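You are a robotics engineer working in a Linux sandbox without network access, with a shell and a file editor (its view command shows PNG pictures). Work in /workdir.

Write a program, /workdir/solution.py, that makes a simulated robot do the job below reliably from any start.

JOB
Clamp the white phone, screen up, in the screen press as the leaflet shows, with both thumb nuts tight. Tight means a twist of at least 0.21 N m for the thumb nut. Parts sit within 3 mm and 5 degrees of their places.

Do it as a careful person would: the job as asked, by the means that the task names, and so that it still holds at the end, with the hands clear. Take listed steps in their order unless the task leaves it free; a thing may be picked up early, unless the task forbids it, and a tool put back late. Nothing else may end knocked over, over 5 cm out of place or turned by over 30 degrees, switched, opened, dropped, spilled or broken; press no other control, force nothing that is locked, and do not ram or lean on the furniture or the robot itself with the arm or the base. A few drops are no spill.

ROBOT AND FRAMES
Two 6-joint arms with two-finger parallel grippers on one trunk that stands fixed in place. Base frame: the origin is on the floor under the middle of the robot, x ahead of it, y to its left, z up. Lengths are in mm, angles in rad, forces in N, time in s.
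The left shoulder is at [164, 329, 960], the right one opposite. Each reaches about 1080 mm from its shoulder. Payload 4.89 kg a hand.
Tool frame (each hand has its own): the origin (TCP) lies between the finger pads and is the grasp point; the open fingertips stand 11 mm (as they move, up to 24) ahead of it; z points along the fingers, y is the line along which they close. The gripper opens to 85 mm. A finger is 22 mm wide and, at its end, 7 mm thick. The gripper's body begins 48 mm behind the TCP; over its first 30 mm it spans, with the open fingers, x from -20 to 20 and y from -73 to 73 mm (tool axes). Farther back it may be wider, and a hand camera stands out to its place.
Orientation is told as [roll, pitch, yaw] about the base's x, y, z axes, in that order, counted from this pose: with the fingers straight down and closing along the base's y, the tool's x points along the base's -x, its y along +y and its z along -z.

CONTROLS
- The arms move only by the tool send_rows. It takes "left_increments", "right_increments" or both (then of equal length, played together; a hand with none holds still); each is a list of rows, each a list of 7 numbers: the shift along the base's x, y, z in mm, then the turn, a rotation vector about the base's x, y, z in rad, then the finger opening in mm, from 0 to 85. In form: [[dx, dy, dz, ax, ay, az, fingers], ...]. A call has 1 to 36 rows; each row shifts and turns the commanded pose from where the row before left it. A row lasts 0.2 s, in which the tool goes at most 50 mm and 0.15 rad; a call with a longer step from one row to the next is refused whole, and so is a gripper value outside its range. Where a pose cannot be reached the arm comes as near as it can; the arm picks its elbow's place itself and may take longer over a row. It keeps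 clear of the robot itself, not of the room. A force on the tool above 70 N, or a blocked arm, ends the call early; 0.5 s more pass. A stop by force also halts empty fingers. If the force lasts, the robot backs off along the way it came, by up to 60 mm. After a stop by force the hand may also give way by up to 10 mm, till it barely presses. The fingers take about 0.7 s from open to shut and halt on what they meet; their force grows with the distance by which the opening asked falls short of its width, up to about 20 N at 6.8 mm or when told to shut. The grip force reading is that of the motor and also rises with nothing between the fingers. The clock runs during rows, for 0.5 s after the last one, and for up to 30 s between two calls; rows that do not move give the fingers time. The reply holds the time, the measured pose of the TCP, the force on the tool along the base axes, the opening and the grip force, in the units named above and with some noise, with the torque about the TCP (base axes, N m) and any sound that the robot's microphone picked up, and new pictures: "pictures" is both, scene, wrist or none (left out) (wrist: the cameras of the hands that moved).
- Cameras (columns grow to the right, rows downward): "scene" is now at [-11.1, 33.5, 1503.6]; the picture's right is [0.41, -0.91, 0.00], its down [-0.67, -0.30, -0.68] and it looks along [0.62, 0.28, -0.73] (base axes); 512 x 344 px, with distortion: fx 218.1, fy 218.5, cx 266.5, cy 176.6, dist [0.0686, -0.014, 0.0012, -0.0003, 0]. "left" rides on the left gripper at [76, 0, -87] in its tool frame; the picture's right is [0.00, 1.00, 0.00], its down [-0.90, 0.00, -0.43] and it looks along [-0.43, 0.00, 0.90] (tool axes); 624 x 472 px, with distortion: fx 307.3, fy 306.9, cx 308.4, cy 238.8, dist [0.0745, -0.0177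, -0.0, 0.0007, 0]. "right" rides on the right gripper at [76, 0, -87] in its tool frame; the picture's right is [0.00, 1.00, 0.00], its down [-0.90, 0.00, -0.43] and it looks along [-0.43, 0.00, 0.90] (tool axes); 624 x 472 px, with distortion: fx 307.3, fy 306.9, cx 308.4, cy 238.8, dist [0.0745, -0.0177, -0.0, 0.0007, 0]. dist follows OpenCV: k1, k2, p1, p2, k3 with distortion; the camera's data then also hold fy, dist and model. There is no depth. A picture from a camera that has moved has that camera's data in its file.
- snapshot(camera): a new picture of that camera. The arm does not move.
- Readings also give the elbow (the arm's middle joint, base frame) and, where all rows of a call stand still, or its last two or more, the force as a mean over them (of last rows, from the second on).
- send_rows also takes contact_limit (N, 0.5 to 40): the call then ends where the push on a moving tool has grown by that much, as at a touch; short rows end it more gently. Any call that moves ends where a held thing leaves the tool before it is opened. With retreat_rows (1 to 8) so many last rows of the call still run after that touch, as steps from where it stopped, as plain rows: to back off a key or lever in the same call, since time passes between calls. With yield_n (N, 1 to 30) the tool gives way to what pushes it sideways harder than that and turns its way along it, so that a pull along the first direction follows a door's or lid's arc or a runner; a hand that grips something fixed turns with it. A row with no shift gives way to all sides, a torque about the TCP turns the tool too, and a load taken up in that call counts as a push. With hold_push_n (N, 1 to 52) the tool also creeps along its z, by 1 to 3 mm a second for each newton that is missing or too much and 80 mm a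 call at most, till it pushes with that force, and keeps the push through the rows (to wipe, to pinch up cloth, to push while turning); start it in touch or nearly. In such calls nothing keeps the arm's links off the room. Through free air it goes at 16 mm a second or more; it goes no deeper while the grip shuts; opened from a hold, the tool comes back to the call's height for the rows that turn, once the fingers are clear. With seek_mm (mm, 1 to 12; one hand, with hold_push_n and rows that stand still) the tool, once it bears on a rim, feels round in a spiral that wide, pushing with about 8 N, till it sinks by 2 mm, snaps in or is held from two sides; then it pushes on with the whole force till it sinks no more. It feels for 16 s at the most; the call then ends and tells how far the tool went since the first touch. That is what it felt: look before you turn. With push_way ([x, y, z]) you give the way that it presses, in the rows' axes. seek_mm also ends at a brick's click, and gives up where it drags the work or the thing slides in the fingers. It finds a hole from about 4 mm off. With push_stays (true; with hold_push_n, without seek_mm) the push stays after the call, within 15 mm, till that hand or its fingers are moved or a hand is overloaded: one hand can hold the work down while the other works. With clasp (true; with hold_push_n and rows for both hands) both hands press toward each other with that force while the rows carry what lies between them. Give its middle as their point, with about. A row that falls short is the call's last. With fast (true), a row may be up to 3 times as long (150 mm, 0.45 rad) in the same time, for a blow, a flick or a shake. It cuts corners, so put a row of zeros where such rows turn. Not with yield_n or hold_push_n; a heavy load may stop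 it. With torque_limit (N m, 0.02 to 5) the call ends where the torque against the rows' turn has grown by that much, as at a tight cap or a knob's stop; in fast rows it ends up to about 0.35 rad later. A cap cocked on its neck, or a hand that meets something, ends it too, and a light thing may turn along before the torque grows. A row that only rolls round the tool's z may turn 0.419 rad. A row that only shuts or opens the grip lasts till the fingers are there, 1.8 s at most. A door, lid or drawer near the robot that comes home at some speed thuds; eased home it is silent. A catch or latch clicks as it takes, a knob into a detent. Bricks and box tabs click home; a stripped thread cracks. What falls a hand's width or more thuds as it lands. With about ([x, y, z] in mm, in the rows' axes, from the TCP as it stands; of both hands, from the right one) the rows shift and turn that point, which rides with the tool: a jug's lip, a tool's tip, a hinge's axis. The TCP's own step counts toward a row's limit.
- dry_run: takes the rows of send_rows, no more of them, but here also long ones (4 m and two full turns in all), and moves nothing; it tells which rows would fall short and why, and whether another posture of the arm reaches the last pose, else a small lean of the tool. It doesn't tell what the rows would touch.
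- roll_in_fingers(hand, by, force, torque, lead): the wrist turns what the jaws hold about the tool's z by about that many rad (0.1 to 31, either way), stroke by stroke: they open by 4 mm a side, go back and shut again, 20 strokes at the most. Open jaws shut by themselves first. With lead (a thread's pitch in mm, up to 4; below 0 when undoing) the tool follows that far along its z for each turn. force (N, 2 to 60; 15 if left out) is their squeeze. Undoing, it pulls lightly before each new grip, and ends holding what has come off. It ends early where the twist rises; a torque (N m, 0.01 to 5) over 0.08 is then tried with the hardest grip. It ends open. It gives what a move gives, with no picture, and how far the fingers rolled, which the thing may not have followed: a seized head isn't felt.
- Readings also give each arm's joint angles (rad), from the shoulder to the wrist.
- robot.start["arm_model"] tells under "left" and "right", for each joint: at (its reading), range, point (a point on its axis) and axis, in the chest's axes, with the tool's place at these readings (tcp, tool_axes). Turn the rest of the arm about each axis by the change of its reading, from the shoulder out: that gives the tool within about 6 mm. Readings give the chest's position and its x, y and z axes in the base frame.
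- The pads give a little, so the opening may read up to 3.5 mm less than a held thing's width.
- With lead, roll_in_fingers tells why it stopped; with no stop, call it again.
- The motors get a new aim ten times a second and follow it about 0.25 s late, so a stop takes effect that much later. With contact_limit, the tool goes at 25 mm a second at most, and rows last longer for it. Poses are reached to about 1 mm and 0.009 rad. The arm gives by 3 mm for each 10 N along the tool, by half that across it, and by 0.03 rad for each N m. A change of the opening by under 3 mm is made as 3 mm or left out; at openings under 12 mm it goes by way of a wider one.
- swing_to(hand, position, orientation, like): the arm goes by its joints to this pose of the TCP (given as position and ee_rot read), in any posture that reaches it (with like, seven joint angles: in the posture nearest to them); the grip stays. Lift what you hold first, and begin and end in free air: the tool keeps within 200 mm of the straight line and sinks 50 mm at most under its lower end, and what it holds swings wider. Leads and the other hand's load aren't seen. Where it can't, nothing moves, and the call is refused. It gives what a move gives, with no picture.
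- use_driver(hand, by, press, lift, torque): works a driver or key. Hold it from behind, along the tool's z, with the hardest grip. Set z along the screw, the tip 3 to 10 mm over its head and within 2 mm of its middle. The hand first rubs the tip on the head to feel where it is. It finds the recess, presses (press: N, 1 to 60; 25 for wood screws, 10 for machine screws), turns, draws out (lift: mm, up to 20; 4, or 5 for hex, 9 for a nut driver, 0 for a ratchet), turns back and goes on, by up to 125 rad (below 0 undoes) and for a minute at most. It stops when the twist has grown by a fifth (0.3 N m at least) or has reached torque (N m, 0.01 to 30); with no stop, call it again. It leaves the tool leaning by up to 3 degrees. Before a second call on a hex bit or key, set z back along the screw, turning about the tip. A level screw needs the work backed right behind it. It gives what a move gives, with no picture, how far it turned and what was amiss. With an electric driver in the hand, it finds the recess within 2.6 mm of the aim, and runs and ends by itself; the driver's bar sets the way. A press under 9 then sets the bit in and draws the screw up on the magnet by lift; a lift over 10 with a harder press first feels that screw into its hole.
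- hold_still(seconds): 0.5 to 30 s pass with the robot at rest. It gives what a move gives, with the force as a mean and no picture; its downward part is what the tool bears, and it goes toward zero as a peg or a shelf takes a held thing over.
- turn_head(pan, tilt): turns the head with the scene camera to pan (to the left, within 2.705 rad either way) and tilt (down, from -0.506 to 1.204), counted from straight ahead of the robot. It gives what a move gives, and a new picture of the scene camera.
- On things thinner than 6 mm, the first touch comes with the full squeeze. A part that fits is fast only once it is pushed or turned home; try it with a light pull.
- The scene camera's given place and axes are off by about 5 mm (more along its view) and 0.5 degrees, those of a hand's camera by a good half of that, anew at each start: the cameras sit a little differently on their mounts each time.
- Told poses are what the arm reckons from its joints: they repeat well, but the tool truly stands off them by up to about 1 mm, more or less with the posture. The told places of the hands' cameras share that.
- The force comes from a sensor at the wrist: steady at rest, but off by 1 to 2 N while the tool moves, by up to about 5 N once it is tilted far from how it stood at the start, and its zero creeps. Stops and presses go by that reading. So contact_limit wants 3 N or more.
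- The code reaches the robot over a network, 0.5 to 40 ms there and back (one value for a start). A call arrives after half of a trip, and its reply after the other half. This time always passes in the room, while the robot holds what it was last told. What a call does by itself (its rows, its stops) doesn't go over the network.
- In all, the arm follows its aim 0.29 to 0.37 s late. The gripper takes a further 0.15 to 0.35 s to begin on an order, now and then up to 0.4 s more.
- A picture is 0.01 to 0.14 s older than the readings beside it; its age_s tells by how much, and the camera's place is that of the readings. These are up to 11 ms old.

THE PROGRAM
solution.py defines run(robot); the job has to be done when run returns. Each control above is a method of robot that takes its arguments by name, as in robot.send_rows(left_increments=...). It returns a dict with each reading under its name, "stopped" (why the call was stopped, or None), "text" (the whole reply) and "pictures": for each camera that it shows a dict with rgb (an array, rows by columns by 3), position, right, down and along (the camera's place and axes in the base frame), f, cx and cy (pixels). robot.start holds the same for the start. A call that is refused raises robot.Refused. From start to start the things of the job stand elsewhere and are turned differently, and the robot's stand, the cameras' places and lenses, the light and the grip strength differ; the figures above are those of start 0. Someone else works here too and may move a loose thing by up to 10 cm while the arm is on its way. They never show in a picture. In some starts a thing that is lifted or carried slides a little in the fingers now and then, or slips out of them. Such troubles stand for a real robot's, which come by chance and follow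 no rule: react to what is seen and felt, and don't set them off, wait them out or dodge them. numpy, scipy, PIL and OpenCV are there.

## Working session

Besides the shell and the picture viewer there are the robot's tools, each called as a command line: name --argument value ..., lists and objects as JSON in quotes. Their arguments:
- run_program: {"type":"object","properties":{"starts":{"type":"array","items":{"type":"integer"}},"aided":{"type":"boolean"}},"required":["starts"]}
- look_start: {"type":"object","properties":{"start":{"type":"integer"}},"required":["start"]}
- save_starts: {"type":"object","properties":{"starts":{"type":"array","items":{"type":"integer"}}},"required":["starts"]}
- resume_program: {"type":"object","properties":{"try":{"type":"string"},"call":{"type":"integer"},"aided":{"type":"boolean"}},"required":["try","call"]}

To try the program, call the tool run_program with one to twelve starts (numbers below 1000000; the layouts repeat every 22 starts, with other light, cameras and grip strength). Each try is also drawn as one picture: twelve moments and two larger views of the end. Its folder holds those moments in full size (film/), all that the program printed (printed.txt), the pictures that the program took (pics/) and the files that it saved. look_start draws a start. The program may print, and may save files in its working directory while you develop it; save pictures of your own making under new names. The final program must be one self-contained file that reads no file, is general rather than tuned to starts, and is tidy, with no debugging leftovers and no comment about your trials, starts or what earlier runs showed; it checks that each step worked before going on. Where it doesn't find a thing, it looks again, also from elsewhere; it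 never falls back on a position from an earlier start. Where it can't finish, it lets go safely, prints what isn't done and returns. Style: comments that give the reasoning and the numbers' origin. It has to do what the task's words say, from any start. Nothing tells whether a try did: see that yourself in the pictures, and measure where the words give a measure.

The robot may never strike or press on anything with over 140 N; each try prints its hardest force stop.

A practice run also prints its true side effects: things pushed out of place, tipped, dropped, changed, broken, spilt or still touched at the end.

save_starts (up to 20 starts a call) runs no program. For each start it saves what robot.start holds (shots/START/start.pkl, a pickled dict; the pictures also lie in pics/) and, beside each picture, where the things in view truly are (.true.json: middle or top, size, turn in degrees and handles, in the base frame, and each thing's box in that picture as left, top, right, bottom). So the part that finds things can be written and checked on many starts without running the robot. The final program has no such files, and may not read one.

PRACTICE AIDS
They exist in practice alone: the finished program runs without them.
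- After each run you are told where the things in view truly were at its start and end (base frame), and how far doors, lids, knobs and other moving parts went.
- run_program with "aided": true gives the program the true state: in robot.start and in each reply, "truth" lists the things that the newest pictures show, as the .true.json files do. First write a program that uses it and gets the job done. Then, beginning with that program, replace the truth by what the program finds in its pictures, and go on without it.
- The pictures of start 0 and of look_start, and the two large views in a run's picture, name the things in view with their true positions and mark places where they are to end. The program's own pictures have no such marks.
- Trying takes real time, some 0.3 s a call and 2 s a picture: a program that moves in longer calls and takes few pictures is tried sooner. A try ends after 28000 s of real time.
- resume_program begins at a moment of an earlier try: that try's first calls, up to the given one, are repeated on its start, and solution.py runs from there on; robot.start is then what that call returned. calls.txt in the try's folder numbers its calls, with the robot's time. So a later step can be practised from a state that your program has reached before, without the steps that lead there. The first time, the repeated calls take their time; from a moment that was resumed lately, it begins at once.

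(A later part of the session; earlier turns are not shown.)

```bash
cd /workdir && sed -n 471,900p src/5_job.py
```

```text
            raise Setback(f"the fingers did not get the {name}")
        self.held, self.grasp, self.in_hand = name, grasp, inv(arm.T) @ T
        self.in_hand[1, 3] = inv(grasp.T)[1, 3]  # the fingers have centred it
        if shape.round:  # so that, as with the other parts, its own y joins the fingers
            self.in_hand = self.in_hand @ pose(turn=heading(grasp.T) * UP)
        self.as_picked = self.in_hand
        del bench.loose[name]
        arm.shift(self.carry_height() * UP, speed=8, rest=2)
        if not grasp.askew:
            self.measure_held(self.picture())

    def holds(self):
        return self.held is not None and self.arm.opening > 0.7 * self.grasp.width

    def measure_held(self, view):
        """See how the part sits in the fingers, where it may have slid. Gives shape and pose."""
        arm, shape = self.arm, PARTS[self.held]
        if not self.holds():
            raise Setback(f"the {self.held} has left the fingers")
        if "pad" in self.held:
            shape = pad_shape(shape.stuff, arm.opening + 0.3)  # rubber narrows in the grip
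        # Between flat fingers it can only slide along them and pivot about the line joining them.
        guess = arm.T @ moved(self.as_picked, (self.in_hand - self.as_picked)[:3, 3] * (1, 0, 1),
                              turn_between(self.as_picked, self.in_hand) * (0, 1, 0))
        best = Fit([view], shape, guess, [], NOT_SLID, FINE)
        for slide, sink, droop in sorted(itertools.product((0, 8, -8), (0, 6), (0, 0.15, -0.15)),
                                         key=np.count_nonzero):
            fit = Fit([view], shape, guess @ pose((slide, 0, -sink), (0, droop, 0)), [], HELD, FAR)
            if fit.good and fit.match > best.match + 0.03:
                best = fit
            if best.good and best.match > 0.75:
                break
        if not best.good:
            raise Setback(f"the {self.held} is not seen clearly in the fingers")
        self.in_hand = inv(arm.T) @ best.T
        return shape, best.T

    def let_go(self, opening):
        arm, name = self.arm, self.held
        self.bench.loose[name], self.held = arm.T @ self.in_hand, None
        arm.set_fingers(opening)
        self.rise()

    def most_level(self, points, gaps):
        """The held part's pose over a level surface: as near to flat as leaves the hand room."""
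        tool, corners = inv(self.as_picked), PARTS[self.held].corners
        axis = np.cross(UP, tool[:3, 2]) + 1e-9  # a turn about it brings the hand upright
        for angle in np.arange(0, np.pi - tilt(tool) + DEGREE, 2 * DEGREE):
            T = pose(turn=angle * axis / norm(axis))
            part, hand = apply(T, corners)[:, 2].min(), (apply(T @ tool, points)[:, 2] - gaps).min()
            if hand > part - 3 and tilt(T @ tool) > np.pi - MOST_LEAN:
                break
        return moved(T, -min(part, hand) * UP)

    def put_aside(self):
        """Lay the held part on the nearest bare spot where it can be taken up well."""
        arm, bench, shape = self.arm, self.bench, PARTS[self.held]
        opening = self.grasp.width + (24 if self.grasp.askew else 9)  # room to tip flat
        ground, (points, gaps) = bench.heights(grow=5), hand_points(opening, self.grasp.width)
        upright = [grasp for grasp in grasps(shape) if grasp.cost < 0.1]
        plan = shape.underside(margin=15 if self.grasp.askew else 7) + UP
        unseen = cv2.morphologyEx((bench.cover == 0).astype(np.uint8), cv2.MORPH_OPEN,
                                  np.ones((5, 5)))
        laying, here = self.most_level(points, gaps) @ inv(self.as_picked), bench.local(arm.T)
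        yaw = np.arctan2(here[1, 1], here[0, 1]) - np.arctan2(laying[1, 1], laying[0, 1])
        spots = itertools.product(np.arange(-300, 301, 12), np.arange(bench.front + 40, 100, 12),
                                  np.arange(-180, 180, 15) * DEGREE)
        best = (np.inf, None)
        for cost, x, y, turn in sorted((np.hypot(x - here[0, 3], y - here[1, 3]) + 50 * abs(turn),
                                        x, y, turn) for x, y, turn in spots):
            if cost > best[0]:
                break
            spot_here = pose((x, y, 0), (yaw + turn) * UP)
            T, footprint = bench.frame @ spot_here, apply(spot_here, plan)
            if footprint[:, 1].min() < bench.front + 15 or bench.headroom(ground, T, plan) < 0:
                continue
            tool = T @ laying
            if (self.reaches(tool, points) and self.reaches(moved(tool, OVER_GRASP * UP), points)
                    and bench.headroom(ground, tool, points, gaps) > -1.5):
                columns, rows = bench.cells(footprint).T // 2
                cost += 300 * unseen[rows, columns].mean()
                cost += 300 * arm.cramped(tool)
                cost += 5 * max(0, 185 - bench.sideroom(T[:3, 3]))
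                if cost < best[0] and not self.choose_grasp(upright, T, ground, slack=25):
                    cost += 1000
                if cost < best[0]:
                    best = (cost, tool)
        if best[1] is None:
            raise Failure(f"there is no room to lay the {self.held} down")
        self.travel(moved(best[1], self.carry_height() * UP))
        self.lower(self.carry_height() + 3, force=8)
        if self.grasp.askew or self.slid_far():
            self.upset.add(self.held)
        self.in_hand = self.as_picked
        self.let_go(opening)

    def push_outcome(self, name, touch, ground):
        """How far to push a part at a touch, and a cost that is low if it can then be taken."""
        bench, shape, T = self.bench, PARTS[name], self.bench.loose[name]
        options = [grasp for grasp in grasps(shape) if grasp.cost < 10][::3]
        x, y, _ = apply(bench.local(T), shape.middle)
        flat = bench.frame @ pose((x, y, 0), heading(bench.local(T)) * UP)
        handy, best = apply(bench.frame, (0, -150, 0)), (np.inf, 0)
        for length in range(20, 200, 10):
            change = pushed(shape, T, touch, length)
            footprint = apply(change @ flat, shape.underside(margin=15))
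            if (bench.headroom(ground, change @ T, shape.underside(-4)) < -6
                    or apply(inv(bench.frame), footprint)[:, 1].min() < bench.front
                    or bench.sideroom(footprint) < -12 or abs(heading(change)) > 1):
                break
            if (bench.headroom(ground, change @ flat, shape.underside(-4)) > -1
                    and self.choose_grasp(options, change @ flat, ground, slack=15)):
                return length, length
            gain = norm(flat[:3, 3] - handy) - norm(apply(change, flat[:3, 3]) - handy)
            best = min(best, (400 - gain - 2 * min(length, 40), length))
        return best

    def push_poses(self, name, touch, on_top, length, ground):
        """The first and last pose of the shut fingers in a push, as upright as goes; or None."""
        bench, (points, gaps) = self.bench, hand_points(0)
        top = apply(inv(touch) @ bench.loose[name], PARTS[name].corners)[:, 2].max()
        tips = 0 if on_top else max(1.5 - bench.local(touch)[2, 3], -8)
        band = (tips - 1, tips + (5 if on_top else 9))
        leans = itertools.product(range(-40, 41, 10), range(-30, 31, 10), (180, 0, 90, 270))
        for pitch, roll, yaw in sorted(leans, key=lambda lean: abs(lean[0]) + 1.5 * abs(lean[1])):
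            T = pose(turn=yaw * DEGREE * UP) @ leaning(0, pitch, roll, tips, band)
            hand = apply(T, points)
            if hand[gaps > 1, 2].min() < top + 5:  # only the fingers may meet the part
                continue
            meets = 0 if on_top else -hand[hand[:, 2] < top + 4, 0].max()
            path = [touch @ moved(T, (meets + x, 0, 0))
                    for x in range(0 if on_top else -5, length + 1, 5)]
            lift = max(0, -min(bench.headroom(ground, at, points, gaps) for at in path))
            ends = [moved(at, lift * UP) for at in (path[0], path[-1])]
            if tips + lift < 1 and all(self.reaches(moved(at, z * UP), points)
                                       for at in ends for z in (0, OVER_GRASP)):
                return ends
        return None

    def nudge(self, name):
        """Push, turn or drag a part that the fingers cannot get around to where they can."""
        arm, bench, shape = self.arm, self.bench, PARTS[name]
        ground, T, plans = bench.heights(name), bench.loose[name], []
        for touch, on_top in touches(shape, T):
            cost, length = self.push_outcome(name, touch, ground)
            ends = length and self.push_poses(name, touch, on_top, length, ground)
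            if ends:
                tried = sum(norm(ends[1][:3, 3] - place) < 10 for place in self.pushes)
                topples = not shape.round and T[:3, 2] @ touch[:3, 0] > 0.5  # by its raised edge
                cost += 200 * topples + 400 * tried + on_top * (150 if shape is NUT else 500)
                plans.append((cost, touch, on_top, *ends))
        if not plans:
            raise Setback(f"there is no room to take or to push the {name}")
        _, touch, on_top, first, last = min(plans, key=lambda plan: plan[0])
        self.pushes.append(last[:3, 3])
        self.upset.add(name)
        arm.set_fingers(0)
        self.travel(moved(first, OVER_GRASP * UP))
        arm.settle(moved(first, OVER_GRASP * UP))
        self.lower(arm.T[2, 3] - first[2, 3] + 6 * on_top, force=7)
        if arm.T[2, 3] > first[2, 3] + 3:
            raise Setback(f"the fingers met something by the {name}")
        if on_top:
            arm.shift(-2 * UP)  # the arm gives by that much under 7 N
        arm.shift((last - first)[:3, 3], speed=5, contact_limit=12)
        bench.note(name, pushed(shape, T, touch, norm((arm.T - first)[:3, 3]) - 5) @ T)
        if not on_top:
            arm.shift(-4 * touch[:3, 0])
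        self.rise()

    def line_up(self, name, turned, height):
        """Bring the held part over its seat, its underside at that height over the bench.

        Part and press are measured in the same picture, so the arm's own errors drop out.
        """
        arm, bench = self.arm, self.bench
        over_seat = bench.local(moved(self.seat(name, turned), (height - SEAT_HEIGHT[name]) * UP))
        for _ in range(4):
            view = self.picture()
            others = [self.measure_held(view)] + bench.things()[1:]
            press = Fit([view], PRESS, bench.frame, others, FIXED, FINE).T
            goal = press @ over_seat @ inv(self.in_hand)
            if self.slid_far():
                raise Setback(f"the {name} has slid far in the fingers")
            shift, turn = goal[:3, 3] - arm.T[:3, 3], turn_between(arm.T, goal)
            if norm(shift) > 1.5 or norm(turn) > DEGREE:
                arm.follow([moved(arm.aim, shift, turn)], speed=5, spin=0.04, rest=2)
            arm.settle(goal)
            if norm(shift) < 5 and norm(turn) < 2 * DEGREE:
                break
        return goal

    def slid_far(self):
        return (norm(turn_between(self.as_picked, self.in_hand)) > 12 * DEGREE
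                or norm(self.as_picked[:3, 3] - self.in_hand[:3, 3]) > 12)

    def set_in(self, name):
        """Carry the held part to the press and lower it onto its seat, or a nut onto its stud."""
        arm, bench, shape = self.arm, self.bench, PARTS[name]
        mouth = STUD_TOP if shape in (BAR, NUT) else GUIDE_TOP
        rest = ON_THREAD if shape is NUT else SEAT_HEIGHT[name]
        ground, (points, gaps) = bench.heights(grow=1), hand_points(shape.width + 9, shape.width)
        if self.slid_far():
            raise Setback(f"the {name} has slid far in the fingers")
        if shape is NUT:
            ways = [heading(bench.local(self.at_nut(name, rest) @ self.in_hand))]
        else:
            ways = [0, np.pi]
        tools = []
        for turned in ways:
            tool = self.seat(name, turned) @ inv(self.in_hand)
            over = moved(tool, (mouth + 11 - SEAT_HEIGHT[name]) * UP)
            if self.reaches(over, points, 2) and bench.headroom(ground, tool, points, gaps) > -2:
                change = arm.stance(over)[0] - arm.stance(arm.T)[0]
                tools.append((abs(change[5]), turned, over))
        if not tools:
            raise Setback(f"the {name} cannot be set in as it is held")
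        _, turned, over = min(tools, key=lambda entry: entry[0])
        self.travel(over)
        self.line_up(name, turned, mouth + 11)
        self.lower(9, force=7)
        # If it catches, the next tries feel one step of the aim to either side.
        for aside in ((0, 0), (0, 0), (0.8, 0), (-0.8, 0), (0, 0.8), (0, -0.8)):
            goal = self.line_up(name, turned, mouth + 2)
            if any(aside):
                arm.settle(moved(goal, bench.frame[:3, :2] @ aside))
            for depth, force in ((mouth - 6, 7), (rest - 1.5, 12)):
                under = bench.local(arm.T @ self.in_hand)[2, 3]
                if under > depth + 1 and self.lower(under - depth, force) > 1.5:
                    break
            under = bench.local(arm.T @ self.in_hand)[2, 3]
            if under > rest + 1.5:
                self.measure_held(self.picture())
                under = bench.local(arm.T @ self.in_hand)[2, 3]
            if under < rest + 2:
                break
            arm.shift((mouth + 3 - under) * UP, speed=5, rest=2)
        else:
            raise Setback(f"the {name} does not go in")
        if shape is NUT:  # a first turn about the stud, so that the thread holds it
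            axis, start = pose(self.seat(name)[:3, 3]), arm.aim
            arm.follow([axis @ pose(-angle * THREAD_LEAD / (2 * np.pi) * UP, -angle * UP)
                        @ inv(axis) @ start for angle in np.arange(0.12, 2.5, 0.12)])
        self.let_go(shape.width + 9)

    def recover(self):
        """After a setback: free the hand, so that the part can be looked for anew."""
        arm, bench = self.arm, self.bench
        arm.follow([], rest=3)
        if self.holds():
            self.rise()
            self.put_aside()
            return
        if self.held:
            T = bench.local(arm.T @ self.in_hand)
            bench.note(self.held, bench.frame @ pose(T[:3, 3] * (1, 1, 0), heading(T) * UP))
            self.upset.add(self.held)
            self.held = None
        if arm.fingers == 0 and arm.opening > 3:
            arm.set_fingers(min(arm.opening + 8, 85))
        self.rise()

    def is_seated(self, name, T, spare=2.0):
        """Whether a part lies on its seat, well within the job's 3 mm and 5 degrees."""
        beside, above, angle = self.seat_error(name, T)
        return beside < 2.2 and angle < 3.5 * DEGREE and -2.5 < above < spare

    def mount(self, name):
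        """Look where a part is and bring it one step nearer to its seat. True once it is there."""
        bench, shape = self.bench, PARTS[name]
        views = self.locate(name)
        T = bench.loose[name]
        # The bar rocks on the boss, so each nut is run down only as far as keeps it level.
        if self.is_seated(name, T, 0.7 if shape is NUT and name not in self.snug else 2.0):
            bench.seated[name] = bench.loose.pop(name)
            return True
        if shape is NUT and self.is_seated(name, T, ON_THREAD + 2 - SEAT_HEIGHT[name]):
            self.run_down(name)
            return False
        options = grasps(shape) + (askew_grasps(shape) if tilt(T) > 5 * DEGREE else [])
        grasp = self.choose_grasp(options, T, bench.heights(name))
        if grasp is None or self.misses >= 3:
            self.misses = 0
            self.nudge(name)
            return False
        self.misses += 1
        self.pick(name, grasp, views)
        self.misses = 0
        if grasp.exact:
            self.set_in(name)
        else:
            self.put_aside()
        return False

    # ---- the nuts

    def at_nut(self, name, height):
        """The tool around a nut whose underside is at that height.

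        From this yaw the camera stays on the robot's side of the stud, away from the leaflet,
        all through a stroke.
        """
        place = (self.studs[name], 0, height + 3.5 + fingertip(NUT.width))
        return self.bench.frame @ pose(place, (np.pi + STROKE) / 2 * UP) @ FINGERS_DOWN

    def take_nut(self, name, height):
        """Bring the open fingers down around a nut on its stud."""
        arm, goal = self.arm, self.at_nut(name, height)
        arm.set_fingers(NUT.width + 13)
        self.travel(arm.from_stance(arm.stance(goal)[0] + (0, 0, 24, 0, 0, 0)))
        arm.follow([moved(goal, 14 * UP)], speed=8)
        arm.settle(moved(goal, 14 * UP))
        if self.lower(arm.T[2, 3] - goal[2, 3], force=8) > 2:
            raise Setback(f"the fingers met something over the {name}")
        arm.settle(goal)

    def run_down(self, name):
        """Turn a nut toward the bar, by no more than its measured height over it calls for."""
        bench, sink = self.bench, THREAD_LEAD / (2 * np.pi)  # mm for each rad
        gap = bench.local(bench.loose[name])[2, 3] - SEAT_HEIGHT[name]
        self.take_nut(name, SEAT_HEIGHT[name] + gap)
        rolled, stopped = self.arm.roll(by=min(31.0, float(gap / sink)))
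        if stopped:
            self.snug.add(name)
        bench.note(name, moved(self.seat(name), (gap - rolled * sink) * UP))
        self.rise()

    def snug_up(self, name):
        """Turn a seated nut on by one stroke at most; tells whether the twist stopped it."""
        self.take_nut(name, SEAT_HEIGHT[name])
        _, stopped = self.arm.roll(by=STROKE, torque=PROOF)
        self.rise()
        return bool(stopped)

    def draw_up(self, name, wanted, angle):
        """Turn a snug nut on till it bears the wanted twist, by that angle at most.

        A quick turn meets a peak that does not last, so the hand goes in small steps and the
        twist is read at rest, as the mean of four. The fingers ride over the knurl and drive
        the nut on at each ridge. Tells whether the twist was reached.
        """
        arm, step, twists = self.arm, 2 * DEGREE, []
        self.take_nut(name, SEAT_HEIGHT[name])
        zero = arm.torque[2]
        arm.set_fingers(0)
        while sum(twists[-4:]) / 4 < wanted and len(twists) * step < angle:
            arm.follow([moved(arm.aim, turn=-step * UP)])
            twists.append(arm.torque[2] - zero)
        arm.set_fingers(NUT.width + 13)
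        self.rise()
        return sum(twists[-4:]) / 4 >= wanted

    def tighten(self):
        """Tighten the nuts by turns, since one may ease a little when the other is drawn up.

        In the end each has to bear the proof at the first ridge, which hardly turns it.
        """
        if not all([self.snug_up(name) for name in NUTS[::-1]]):
            return False
        for name in 2 * NUTS[::-1]:
            self.draw_up(name, FIRM, STROKE)
        return all(self.draw_up(name, PROOF, 1.3 * RIDGE) for name in NUTS[::-1])

    # ---- the whole job

    def inspect(self):
        """See that the nuts still sit at their height; they hold all that lies under them."""
        bench = self.bench
        view = self.look_at(self.seat("bridge bar")[:3, 3], 240)
        fits = {name: Fit([view], NUT, self.seat(name), bench.things(name), ON_STUD)
                for name in NUTS}
        return all(fit.good and self.is_seated(name, fit.T) for name, fit in fits.items())

    def withdraw(self):
        """Lay down what is still held, and take the hand well up and back from the bench."""
        arm = self.arm
        try:
            self.recover()
        except (Setback, Failure):
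            if self.held:  # it can go nowhere else, so it is set down on what lies below
                self.lower(self.bench.local(arm.T @ self.in_hand)[2, 3], force=7)
                self.let_go(min(arm.opening + 12, 85))
        self.travel(self.bench.frame @ pose((0, -200, 260), np.pi / 2 * UP) @ FINGERS_DOWN)

    def insist(self, what, tries, step, *arguments):
        """Repeat a step till it tells that it is done, and free the hand after each setback."""
        troubled = False
        for _ in range(tries):
            try:
                if troubled:
                    self.recover()
                    troubled = False
                if step(*arguments):
                    return
            except Setback as setback:
                print(f"{what}: {setback}; trying again")
                troubled = True
        raise Failure(f"{what} did not work out")

    def work(self):
        self.find_press()
        self.insist("measuring the press", 3, self.measure_press)
        self.insist("looking over the bench", 3, self.survey)
        for name in PARTS:
            self.insist(f"fitting the {name}", 24, self.mount, name)
            self.to_do.remove(name)
        self.insist("tightening the nuts", 8, self.tighten)
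        self.to_do.remove("tightening")
        self.insist("the last check", 3, self.inspect)
        self.to_do.remove("last check")


def facing_away(T):
    """The level pose at T whose y points away from the robot; the press is the same both ways."""
    angle = heading(T) + (0 if T[:2, 1] @ T[:2, 3] > 0 else np.pi)
    return pose(T[:3, 3], angle * UP)


def run(robot):
    job, troubles = Job(robot), (Failure, Setback, robot.Refused)
    try:
        job.work()
        print(f"The phone is clamped; each thumb nut bore a twist of {PROOF:.2f} N m or more.")
    except troubles as trouble:
        print(f"Stopped: {trouble}. Not done: {', '.join(job.to_do)}.")
    try:
        if job.arm:
            job.withdraw()
    except troubles as trouble:
        print(f"The hand could not be drawn back: {trouble}.")
```

```bash
cd /workdir && cat src/9_debug.py; cat dev/lib.py; cat dev/t28.py; cat dev/ed.py; ls dev runs | head -200
```

```text
# ---- DEV ONLY
import pickle, time, functools, traceback
np.set_printoptions(precision=2, suppress=True, linewidth=200)
_log = []; _calls = []; _clock = [0]; _t0 = time.time()
def LOG(*a):
    _log.append(f'{_clock[0]:6.1f} #{len(_calls):<3d} ' + ' '.join(str(x) for x in a))
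def _s(T): return f'{T[:3,3]} {np.degrees(Rotation.from_matrix(T[:3,:3]).as_euler("xyz")).round(1)}'
class _Proxy:
    def __init__(s, r): s._r = r; s.start = r.start; s.Refused = r.Refused
    def __getattr__(s, n):
        f = getattr(s._r, n)
        def g(**k):
            o = f(**k); _calls.append((n, k, {a: b for a, b in o.items() if a != 'pictures'})); _clock[0] = o.get('clock', _clock[0])
            h = 'left' if 'left_increments' in k or k.get('hand') == 'left' else 'right'
            extra = [l for l in o['text'].split('\n') if not l.startswith(('left', 'right', 'chest', 'head', 'clock', 'taken', 'stops so'))]
            if extra or 'contact_limit' in k or n == 'hold_still':
                LOG('   ', n, {a: b for a, b in k.items() if 'incr' not in a and a != 'hand'}, [e[:24] + '.. as asked' if 'as was asked' in e else e[:130] for e in extra], o.get(h + '_position'), o.get(h + '_ee_rot') if n != 'send_rows' else '', 'F', o.get(h + '_force'), 'T', o.get(h + '_ft_torque'), o.get(h + '_opening'))
            return o
        return g
def _wrap(cls, name, after):
    f = getattr(cls, name)
    @functools.wraps(f)
    def g(self, *a, **k):
        try: r = f(self, *a, **k)
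        except (Setback, Failure) as e:
            if not hasattr(e, 'seen'): e.seen = 1; LOG('!!', name, str(e)[:120])
            raise
        m = after(self, r, *a, **k)
        if m: LOG(name, m)
        return r
    setattr(cls, name, g)
def _b(j): b = j.bench; return f'press {_s(b.frame)} leaflet {None if b.leaflet is None else _s(b.local(b.leaflet))} edges {b.left} {b.right} {b.front}'
_wrap(Job, 'find_press', lambda j, r: j.arm.hand + ' ' + _b(j))
_wrap(Job, 'measure_press', lambda j, r: _b(j) + ' cam ' + _s(j.camera_error))
_wrap(Job, 'survey', lambda j, r, *a: f'{a} edges {j.bench.left} {j.bench.right} {j.bench.front} ' + '; '.join(f'{n[:9]} {T[:3,3].round()}' for n, T in j.bench.loose.items()))
_wrap(Job, 'locate', lambda j, r, n, *a: f'{n} {_s(j.bench.loose[n])} local {_s(j.bench.local(j.bench.loose[n]))}')
_wrap(Job, 'pick', lambda j, r, n, *a: f'{n} exact={a[0].exact} askew={a[0].askew} cost {a[0].cost:.1f} w {a[0].width:.1f} stance {np.degrees(j.arm.stance(j.arm.T)[0][3:]).round()} grasp {_s(inv(j.as_picked) @ FINGERS_DOWN)} open {j.arm.opening} slack {j.arm.stance(j.arm.T)[2]:.0f} side {j.sideroom(j.arm.T, hand_points(60)[0]):.0f}')
_fit = Fit.__init__; _last = [None]
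def _fi(s, *a, **k): _fit(s, *a, **k); _last[0] = s
Fit.__init__ = _fi
_wrap(Job, 'measure_held', lambda j, r, *a: f'slid {_s(inv(j.as_picked) @ j.in_hand)} at {_s(j.bench.local(r[1]))} m {_last[0].match:.2f}')
for _n in ('set_in', 'nudge', 'put_aside', 'recover', 'mount', 'run_down', 'tighten', 'inspect', 'withdraw'):
    _wrap(Job, _n, lambda j, r, *a: f'{a} done {"" if r is None else r}')
for _n in ('travel', 'look_at', 'line_up'):
    _wrap(Job, _n, lambda j, r, *a, **k: None)
_wrap(Bench, 'triangulate', lambda b, r, v, n, g: f'{n} guess {b.local(g)[:3,3]} -> {None if r is None else _s(b.local(r))}')
_wrap(Job, 'push_poses', lambda j, r, n, a, t, l, g: r and f'touch {_s(j.bench.local(a))} top={t} {l} mm {_s(j.bench.local(r[0]) @ FINGERS_DOWN)}')
_wrap(Job, 'most_level', lambda j, r, *a: _s(r))
def _nuts(o): return [t['yaw'] for t in sorted(o.get('truth', []), key=lambda t: -t.get('centre', (0, 0))[1]) if 'nut' in t['name']]
def _du(j, r, n, *a):
    h = j.arm.hand; seq = list(itertools.takewhile(lambda c: c[2][h + '_opening'] < 31, _calls[-3::-1]))[::-1]
    return f'Q {n[:6]} {r:.2f} steps {len(seq)} {seq and _nuts(seq[0][2])} -> {_nuts(_calls[-1][2])} grip {seq and seq[0][2][h + "_finger_force"]}: ' + ' '.join(str(round(100 * c[2][h + '_ft_torque'][2])) for c in seq)
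_wrap(Job, 'draw_up', _du)
_states = {}; _drift = []
_wrap(Arm, 'follow', lambda a, r, *x, **k: _drift.append((len(_calls), (a.aim - a.T)[:3, 3], turn_between(a.T, a.aim))))
def _keep(j, r):
    b = j.bench; _states[len(_calls)] = dict(tool=j.arm.T, opening=j.arm.opening, frame=b.frame, cam=j.camera_error, loose=dict(b.loose), seated=dict(b.seated), leaflet=b.leaflet, held=j.held, in_hand=j.in_hand, as_picked=j.as_picked, edges=(b.left, b.right, b.front))
_wrap(Job, 'picture', _keep)
_run = run
def run(robot):
    _log.clear(); _calls.clear()
    try: _run(_Proxy(robot))
    except Exception:
        LOG(traceback.format_exc()); raise
    finally:
        LOG('real', round(time.time() - _t0), 'cpu', round(time.process_time()))
        open('log.txt', 'w').write('\n'.join(_log) + '\n')
        pickle.dump(_states, open('states.pkl', 'wb')); pickle.dump((_calls, _drift), open('calls.pkl', 'wb'))
import pickle,time,json,glob,sys,re
exec(''.join(open(f).read() for f in sorted(glob.glob('/workdir/src/[1-5]_*.py'))))
np.set_printoptions(precision=2,suppress=True,linewidth=200)
def S(T): return f'{T[:3,3]} {np.degrees(Rotation.from_matrix(T[:3,:3]).as_euler("xyz"))}'
def P(p,e): return pose(p,Rotation.from_euler('xyz',np.radians(e)).as_rotvec())
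def nums(s): return [np.array(x.split(),float) for x in re.findall(r'\[([-0-9. e]+)\]',s)]
_st=pickle.load(open('/workdir/shots/0/start.pkl','rb'))
MOUNT=inv(P(_st['left_position'],np.degrees(_st['left_ee_rot']))@FINGERS_DOWN)@View(_st['pictures']['left']).told
class Run:
    def __init__(s,d):
        s.name=d; s.d=d='/workdir/runs/'+d; s.log=open(d+'/log.txt').read().split('\n')
        s.hand=[l for l in s.log if 'find_press' in l][0].split()[3]
        v=nums([l for l in s.log if 'measure_press press' in l][0]); s.frame=P(v[0],v[1]); s.cam=P(v[-2],v[-1]); s.leaflet=s.frame@P(v[2],v[3])
        s.snaps=[int(l.split()[0]) for l in open(d+'/calls.txt') if l.strip().endswith('snapshot')]
        fs=sorted(glob.glob(f'{d}/pics/*_{s.hand}.png'),key=lambda f:int(f.split('/')[-1].split('_')[0]))[1:]
        s.files=dict(zip(s.snaps,fs)); s.states={}
        try: s.states=pickle.load(open(d+'/states.pkl','rb'))
        except FileNotFoundError:
            st=pickle.load(open(f'/workdir/shots/{d.split("start")[-1]}/start.pkl','rb')); h=s.hand
            s.mount=inv(P(st[h+'_position'],np.degrees(st[h+'_ee_rot']))@FINGERS_DOWN)@View(st['pictures'][h]).told
        else: last=s.states[max(s.states)]; s.frame,s.cam=last['frame'],last['cam']
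    def view(s,n,opening=85):
        f=s.files[n]; p=json.load(open(f[:-3]+'json')); p['rgb']=cv2.imread(f)[:,:,::-1]
        v=View(p); v.T=v.told@s.cam; v.n=n
        if s.states: v.st=s.states[n]; v.tool,v.opening=v.st['tool'],v.st['opening']
        else: v.tool,v.opening=v.told@inv(s.mount),opening
        v.hand=[(hand_shape(v.opening),v.tool)]; return v
def draw(v,things=(),edges=(),z=2,crop=None):
    im=cv2.resize(v.rgb[:,:,::-1].astype(np.uint8),None,fx=z,fy=z,interpolation=cv2.INTER_CUBIC)
    def dot(p,c): cv2.circle(im,tuple(int(round(a)) for a in (np.array(p)+.5)*z-.5),1 if z>1.5 else 0,c,-1)
    for sh,T in things:
        for so in sh.solids:
            r=outline(v,so,T,step=5)
            if r and (so.traced or sh is PRESS): [dot(p,(255,255,255)) for p in r[1]]
    for e in edges:
        if e.count: [dot(p,(0,255,0) if w>0.2 else (0,0,255)) for p,w in zip(e.found,e.weight)]
    if crop: im=im[int(crop[1]*z):int(crop[3]*z),int(crop[0]*z):int(crop[2]*z)].copy()
    cv2.putText(im,str(v.n),(5,20),0,0.6,(0,255,255),2); return im
def save(ims,cols=3):
    ims=list(ims)
    while len(ims)%cols: ims.append(ims[0]*0)
    cv2.imwrite('/workdir/view/a.png',np.vstack([np.hstack(ims[i:i+cols]) for i in range(0,len(ims),cols)]))
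exec(open('/workdir/dev/lib.py').read())
class R: start=pickle.load(open('/workdir/shots/6/start.pkl','rb'))
rows=[]
for d in sorted(glob.glob('/workdir/runs/0[123]*_start*')):
    try: c=pickle.load(open(d+'/calls.pkl','rb')); r=Run(d.split('/')[-1])
    except Exception: continue
    if isinstance(c,tuple): c=c[0]
    if r.hand!='right': continue
    a=Arm(R,'right'); wall=round((r.frame[1,3]+15)/50)*50-15-370
    out=[]
    for i,(n,k,o) in enumerate(c):
        if n!='send_rows' or 'right_increments' not in k: continue
        a.note(o); s,fe,sl=a.stance(a.T); m=re.search(r'leant on something, up to (\d+)',o['text'])
        out.append((i,fe[1]-wall-45,o['right_elbow'][1]-wall,int(m[1]) if m else 0,*np.degrees(s[[0,3,4]]),*fe[[0,2]],o['right_elbow'][0],o['right_elbow'][2]))
    out=np.array(out); hit=out[out[:,3]>0]; free=out[out[:,3]==0]
    print(d[14:],wall,'free min',free[free[:,1].argmin()].round(1)[1:],'hits',len(hit))
    if len(hit): print(hit[np.argsort(-hit[:,1])][:int(sys.argv[1])].round(1))
def sub(f,a,b,n=1):
    f='/workdir/src/'+f; s=open(f).read(); assert s.count(a)>=1,(f,a); assert n!=1 or s.count(a)==1,(f,a,s.count(a)); open(f,'w').write(s.replace(a,b))
def between(f,a,b,new):
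    f='/workdir/src/'+f; s=open(f).read(); i=s.index(a); j=s.index(b,i) if b else len(s); open(f,'w').write(s[:i]+new+s[j:])
def append(f,new):
    open('/workdir/src/'+f,'a').write(new)
dev:
ba.py
base.py
cal.pkl
cal10.pkl
cam.py
col.py
dims.pkl
dims.py
dims2.py
ed.py
lib.py
margins.py
misc.py
mk_tq.py
mont.py
reach.py
rolls.py
show.py
slips.py
t1.py
t10.py
t11.py
t12.py
t13.py
t14.py
t14b.py
t15.py
t16.py
t17.py
t18.py
t19.py
t2.py
t20.py
t21.py
t22.py
t23.py
t24.py
t25.py
t26.py
t27.py
t28.py
t3.py
t4.py
t5.py
t6.py
t7.py
t8.py
t9.py
tri.py
wall.py
x1.py
x_drop.py
x_dry.py
x_tq.py
xh.py

runs:
002_start1
004_start10
005_start10
006_start10
007_start10
008_start10
009_start10
010_start10
011_start10
012_start10
013_start10
014_start10
015_start10
016_start0
016_start1
016_start11
016_start14
016_start4
016_start7
017_start12
017_start13
017_start15
017_start17
017_start18
017_start2
017_start21
017_start3
017_start5
017_start6
017_start8
017_start9
018_start0
018_start1
018_start10
018_start11
018_start14
018_start16
018_start17
018_start19
018_start20
018_start21
018_start4
018_start7
019_start0
019_start20
020_start22
020_start23
020_start24
020_start25
020_start26
020_start27
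020_start28
020_start29
020_start39
020_start41
020_start42
020_start43
024_start28
025_start25
026_start25
027_start25
028_start25
029_start147
029_start176
029_start26
029_start30
029_start31
029_start32
029_start33
029_start34
029_start35
029_start36
029_start38
029_start40
030_start100
030_start101
030_start102
030_start103
030_start104
030_start105
030_start106
030_start107
030_start108
030_start109
030_start110
030_start111
```

```bash
cd /workdir && python3 dev/t28.py 3 2>&1 | tail -80
```

```text
020_start23 -585 free min [   1.1  103.8    0.   -12.7   20.4   -1.9  619.7  957.4  364.9 1249.8] hits 1
[[  96.     1.8  107.2   17.   -12.6   20.3   -2.1  620.   988.2  350.1 1266. ]]
020_start24 -635 free min [   7.4  140.9    0.   -18.2   -0.1   -0.1  576.9 1024.8  309.  1296.8] hits 0
020_start25 -585 free min [  20.5  118.1    0.    -7.7   -0.1   -0.2  846.4 1108.3  458.1 1101. ] hits 0
020_start26 -585 free min [  -0.2  113.1    0.   -10.2    0.3   -0.1  766.1 1158.1  386.1 1227.2] hits 45
[[ 121.     9.6  117.    58.    -9.4    0.6    0.2  767.2 1135.2  389.9 1223.1]
 [ 118.     9.5  118.    38.    -9.4    0.6   -0.4  767.2 1152.9  387.  1227.1]
 [ 136.     9.3  117.1   36.    -9.5    0.6    0.3  765.5 1135.1  388.9 1224.1]]
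020_start27 -685 free min [  43.9  183.1    0.   -14.1   -0.1   -0.   787.5 1107.6  414.  1181. ] hits 0
020_start28 -585 free min [  17.3  115.9    0.    -8.5    0.2   -5.1  791.9 1015.4  432.2 1161. ] hits 0
020_start29 -585 free min [   9.1  115.     0.   -12.4   -0.3    0.1  597.1 1023.6  318.9 1292.9] hits 0
020_start39 -585 free min [  12.5  113.     0.    -8.6    1.4   -4.6  819.8  999.2  451.  1118.9] hits 0
020_start41 -685 free min [  18.8  167.     0.   -16.1   -0.4    0.1  781.7 1034.5  424.  1157. ] hits 0
020_start42 -585 free min [  35.6  126.1    0.    -7.2   -0.4    0.7  778.2 1034.3  419.  1183.9] hits 0
020_start43 -585 free min [   2.1  111.1    0.   -11.4    3.9   -3.9  679.2 1033.   362.1 1254.1] hits 2
[[ 203.     2.3  110.1    7.   -11.3    3.1   -3.9  682.  1020.2  369.1 1246.9]
 [ 202.     0.8  109.1    9.   -11.5    3.6   -3.3  680.1 1021.5  366.9 1248. ]]
029_start26 -585 free min [   9.3  113.1    0.   -10.1    7.9   -5.3  719.3 1019.2  390.  1223.1] hits 0
029_start30 -585 free min [   3.2  111.1    0.   -12.7   -0.4    0.1  608.6 1010.1  333.  1281.2] hits 0
029_start31 -685 free min [  32.1  177.     0.   -15.    -0.     0.1  787.2 1105.8  415.1 1176.9] hits 0
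029_start32 -585 free min [   8.4  114.     0.   -10.5    0.7   -4.7  697.5 1033.4  372.  1244.1] hits 0
029_start33 -635 free min [   9.   138.9    0.   -16.7    3.3   -4.1  620.5 1016.8  337.1 1273.1] hits 0
029_start34 -585 free min [  28.2  123.1    0.    -7.9    0.1    0.1  771.3 1034.6  414.9 1190. ] hits 0
029_start35 -585 free min [  17.7  116.     0.    -8.    -0.3    0.   839.8 1035.4  458.1 1101.8] hits 0
029_start36 -585 free min [   4.   110.1    0.    -9.5   -0.9    0.3  798.5 1035.6  431.9 1158.9] hits 0
029_start38 -635 free min [  15.5  144.     0.   -12.6    0.2    0.1  782.3 1102.2  410.1 1190.2] hits 0
029_start40 -585 free min [   2.1  111.1    0.   -13.3    5.    -0.3  587.9 1018.7  317.  1294.1] hits 0
030_start100 -585 free min [   3.1   93.     0.   -13.4   -1.1   62.4  580.7  875.   391.9 1216.2] hits 0
030_start101 -585 free min [   4.6   94.9    0.   -13.    -3.2   62.3  589.2  881.7  390.9 1217.1] hits 6
[[ 336.   191.4  200.9   15.     5.9   -0.1   -0.1  689.2 1110.5  337.  1280.1]
 [ 332.     3.2   93.1   33.   -13.3   -2.    62.9  582.3  874.6  392.9 1214.9]
 [ 331.     3.2   94.    19.   -13.3   -2.1   62.8  582.8  883.6  388.1 1220.9]]
030_start102 -585 free min [   2.9  110.     0.    -9.6    0.1    0.6  794.4 1035.1  429.  1162.9] hits 26
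[[  98.    39.3  136.2   13.    -9.1    1.5   -8.5  605.8 1101.1  284.9 1320.1]
 [ 109.    38.5  135.8   11.    -9.2    1.5   -8.3  604.9 1100.6  284.1 1319.9]
 [ 118.     8.2  116.1   78.   -12.8   -0.6   -0.   582.2 1026.7  309.  1301. ]]
030_start104 -635 free min [  10.5  144.9    0.   -13.2    5.7   -0.1  769.9 1208.9  388.  1220.9] hits 0
030_start105 -585 free min [   6.2  109.     0.    -8.7   18.7    7.7  846.   978.5  468.1 1064.9] hits 0
030_start106 -585 free min [   1.7  110.     0.   -10.2   -1.3   -5.3  753.1 1035.7  404.  1202.9] hits 0
030_start107 -685 free min [   5.4  130.1    0.   -25.4   -6.5   62.1  528.7  884.7  360.  1228.9] hits 0
030_start108 -585 free min [  33.9  126.     0.    -7.4   -0.8    1.   780.4 1036.9  419.8 1183.1] hits 0
030_start109 -585 free min [   1.4  110.     0.   -11.5    3.6   -3.6  679.1 1020.2  367.  1249.1] hits 0
030_start111 -585 free min [   2.4  100.     0.   -13.7   35.     1.3  570.8  938.1  353.9 1260. ] hits 27
[[  97.     3.6  102.1   10.   -13.6   34.5    1.5  569.2  942.7  350.  1263.9]
 [ 112.     3.5  102.1   13.   -13.6   34.6    1.3  571.2  945.1  350.  1264. ]
 [ 124.     2.9   97.    76.   -13.7   34.7    1.5  568.8  914.7  366.  1246.1]]
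```

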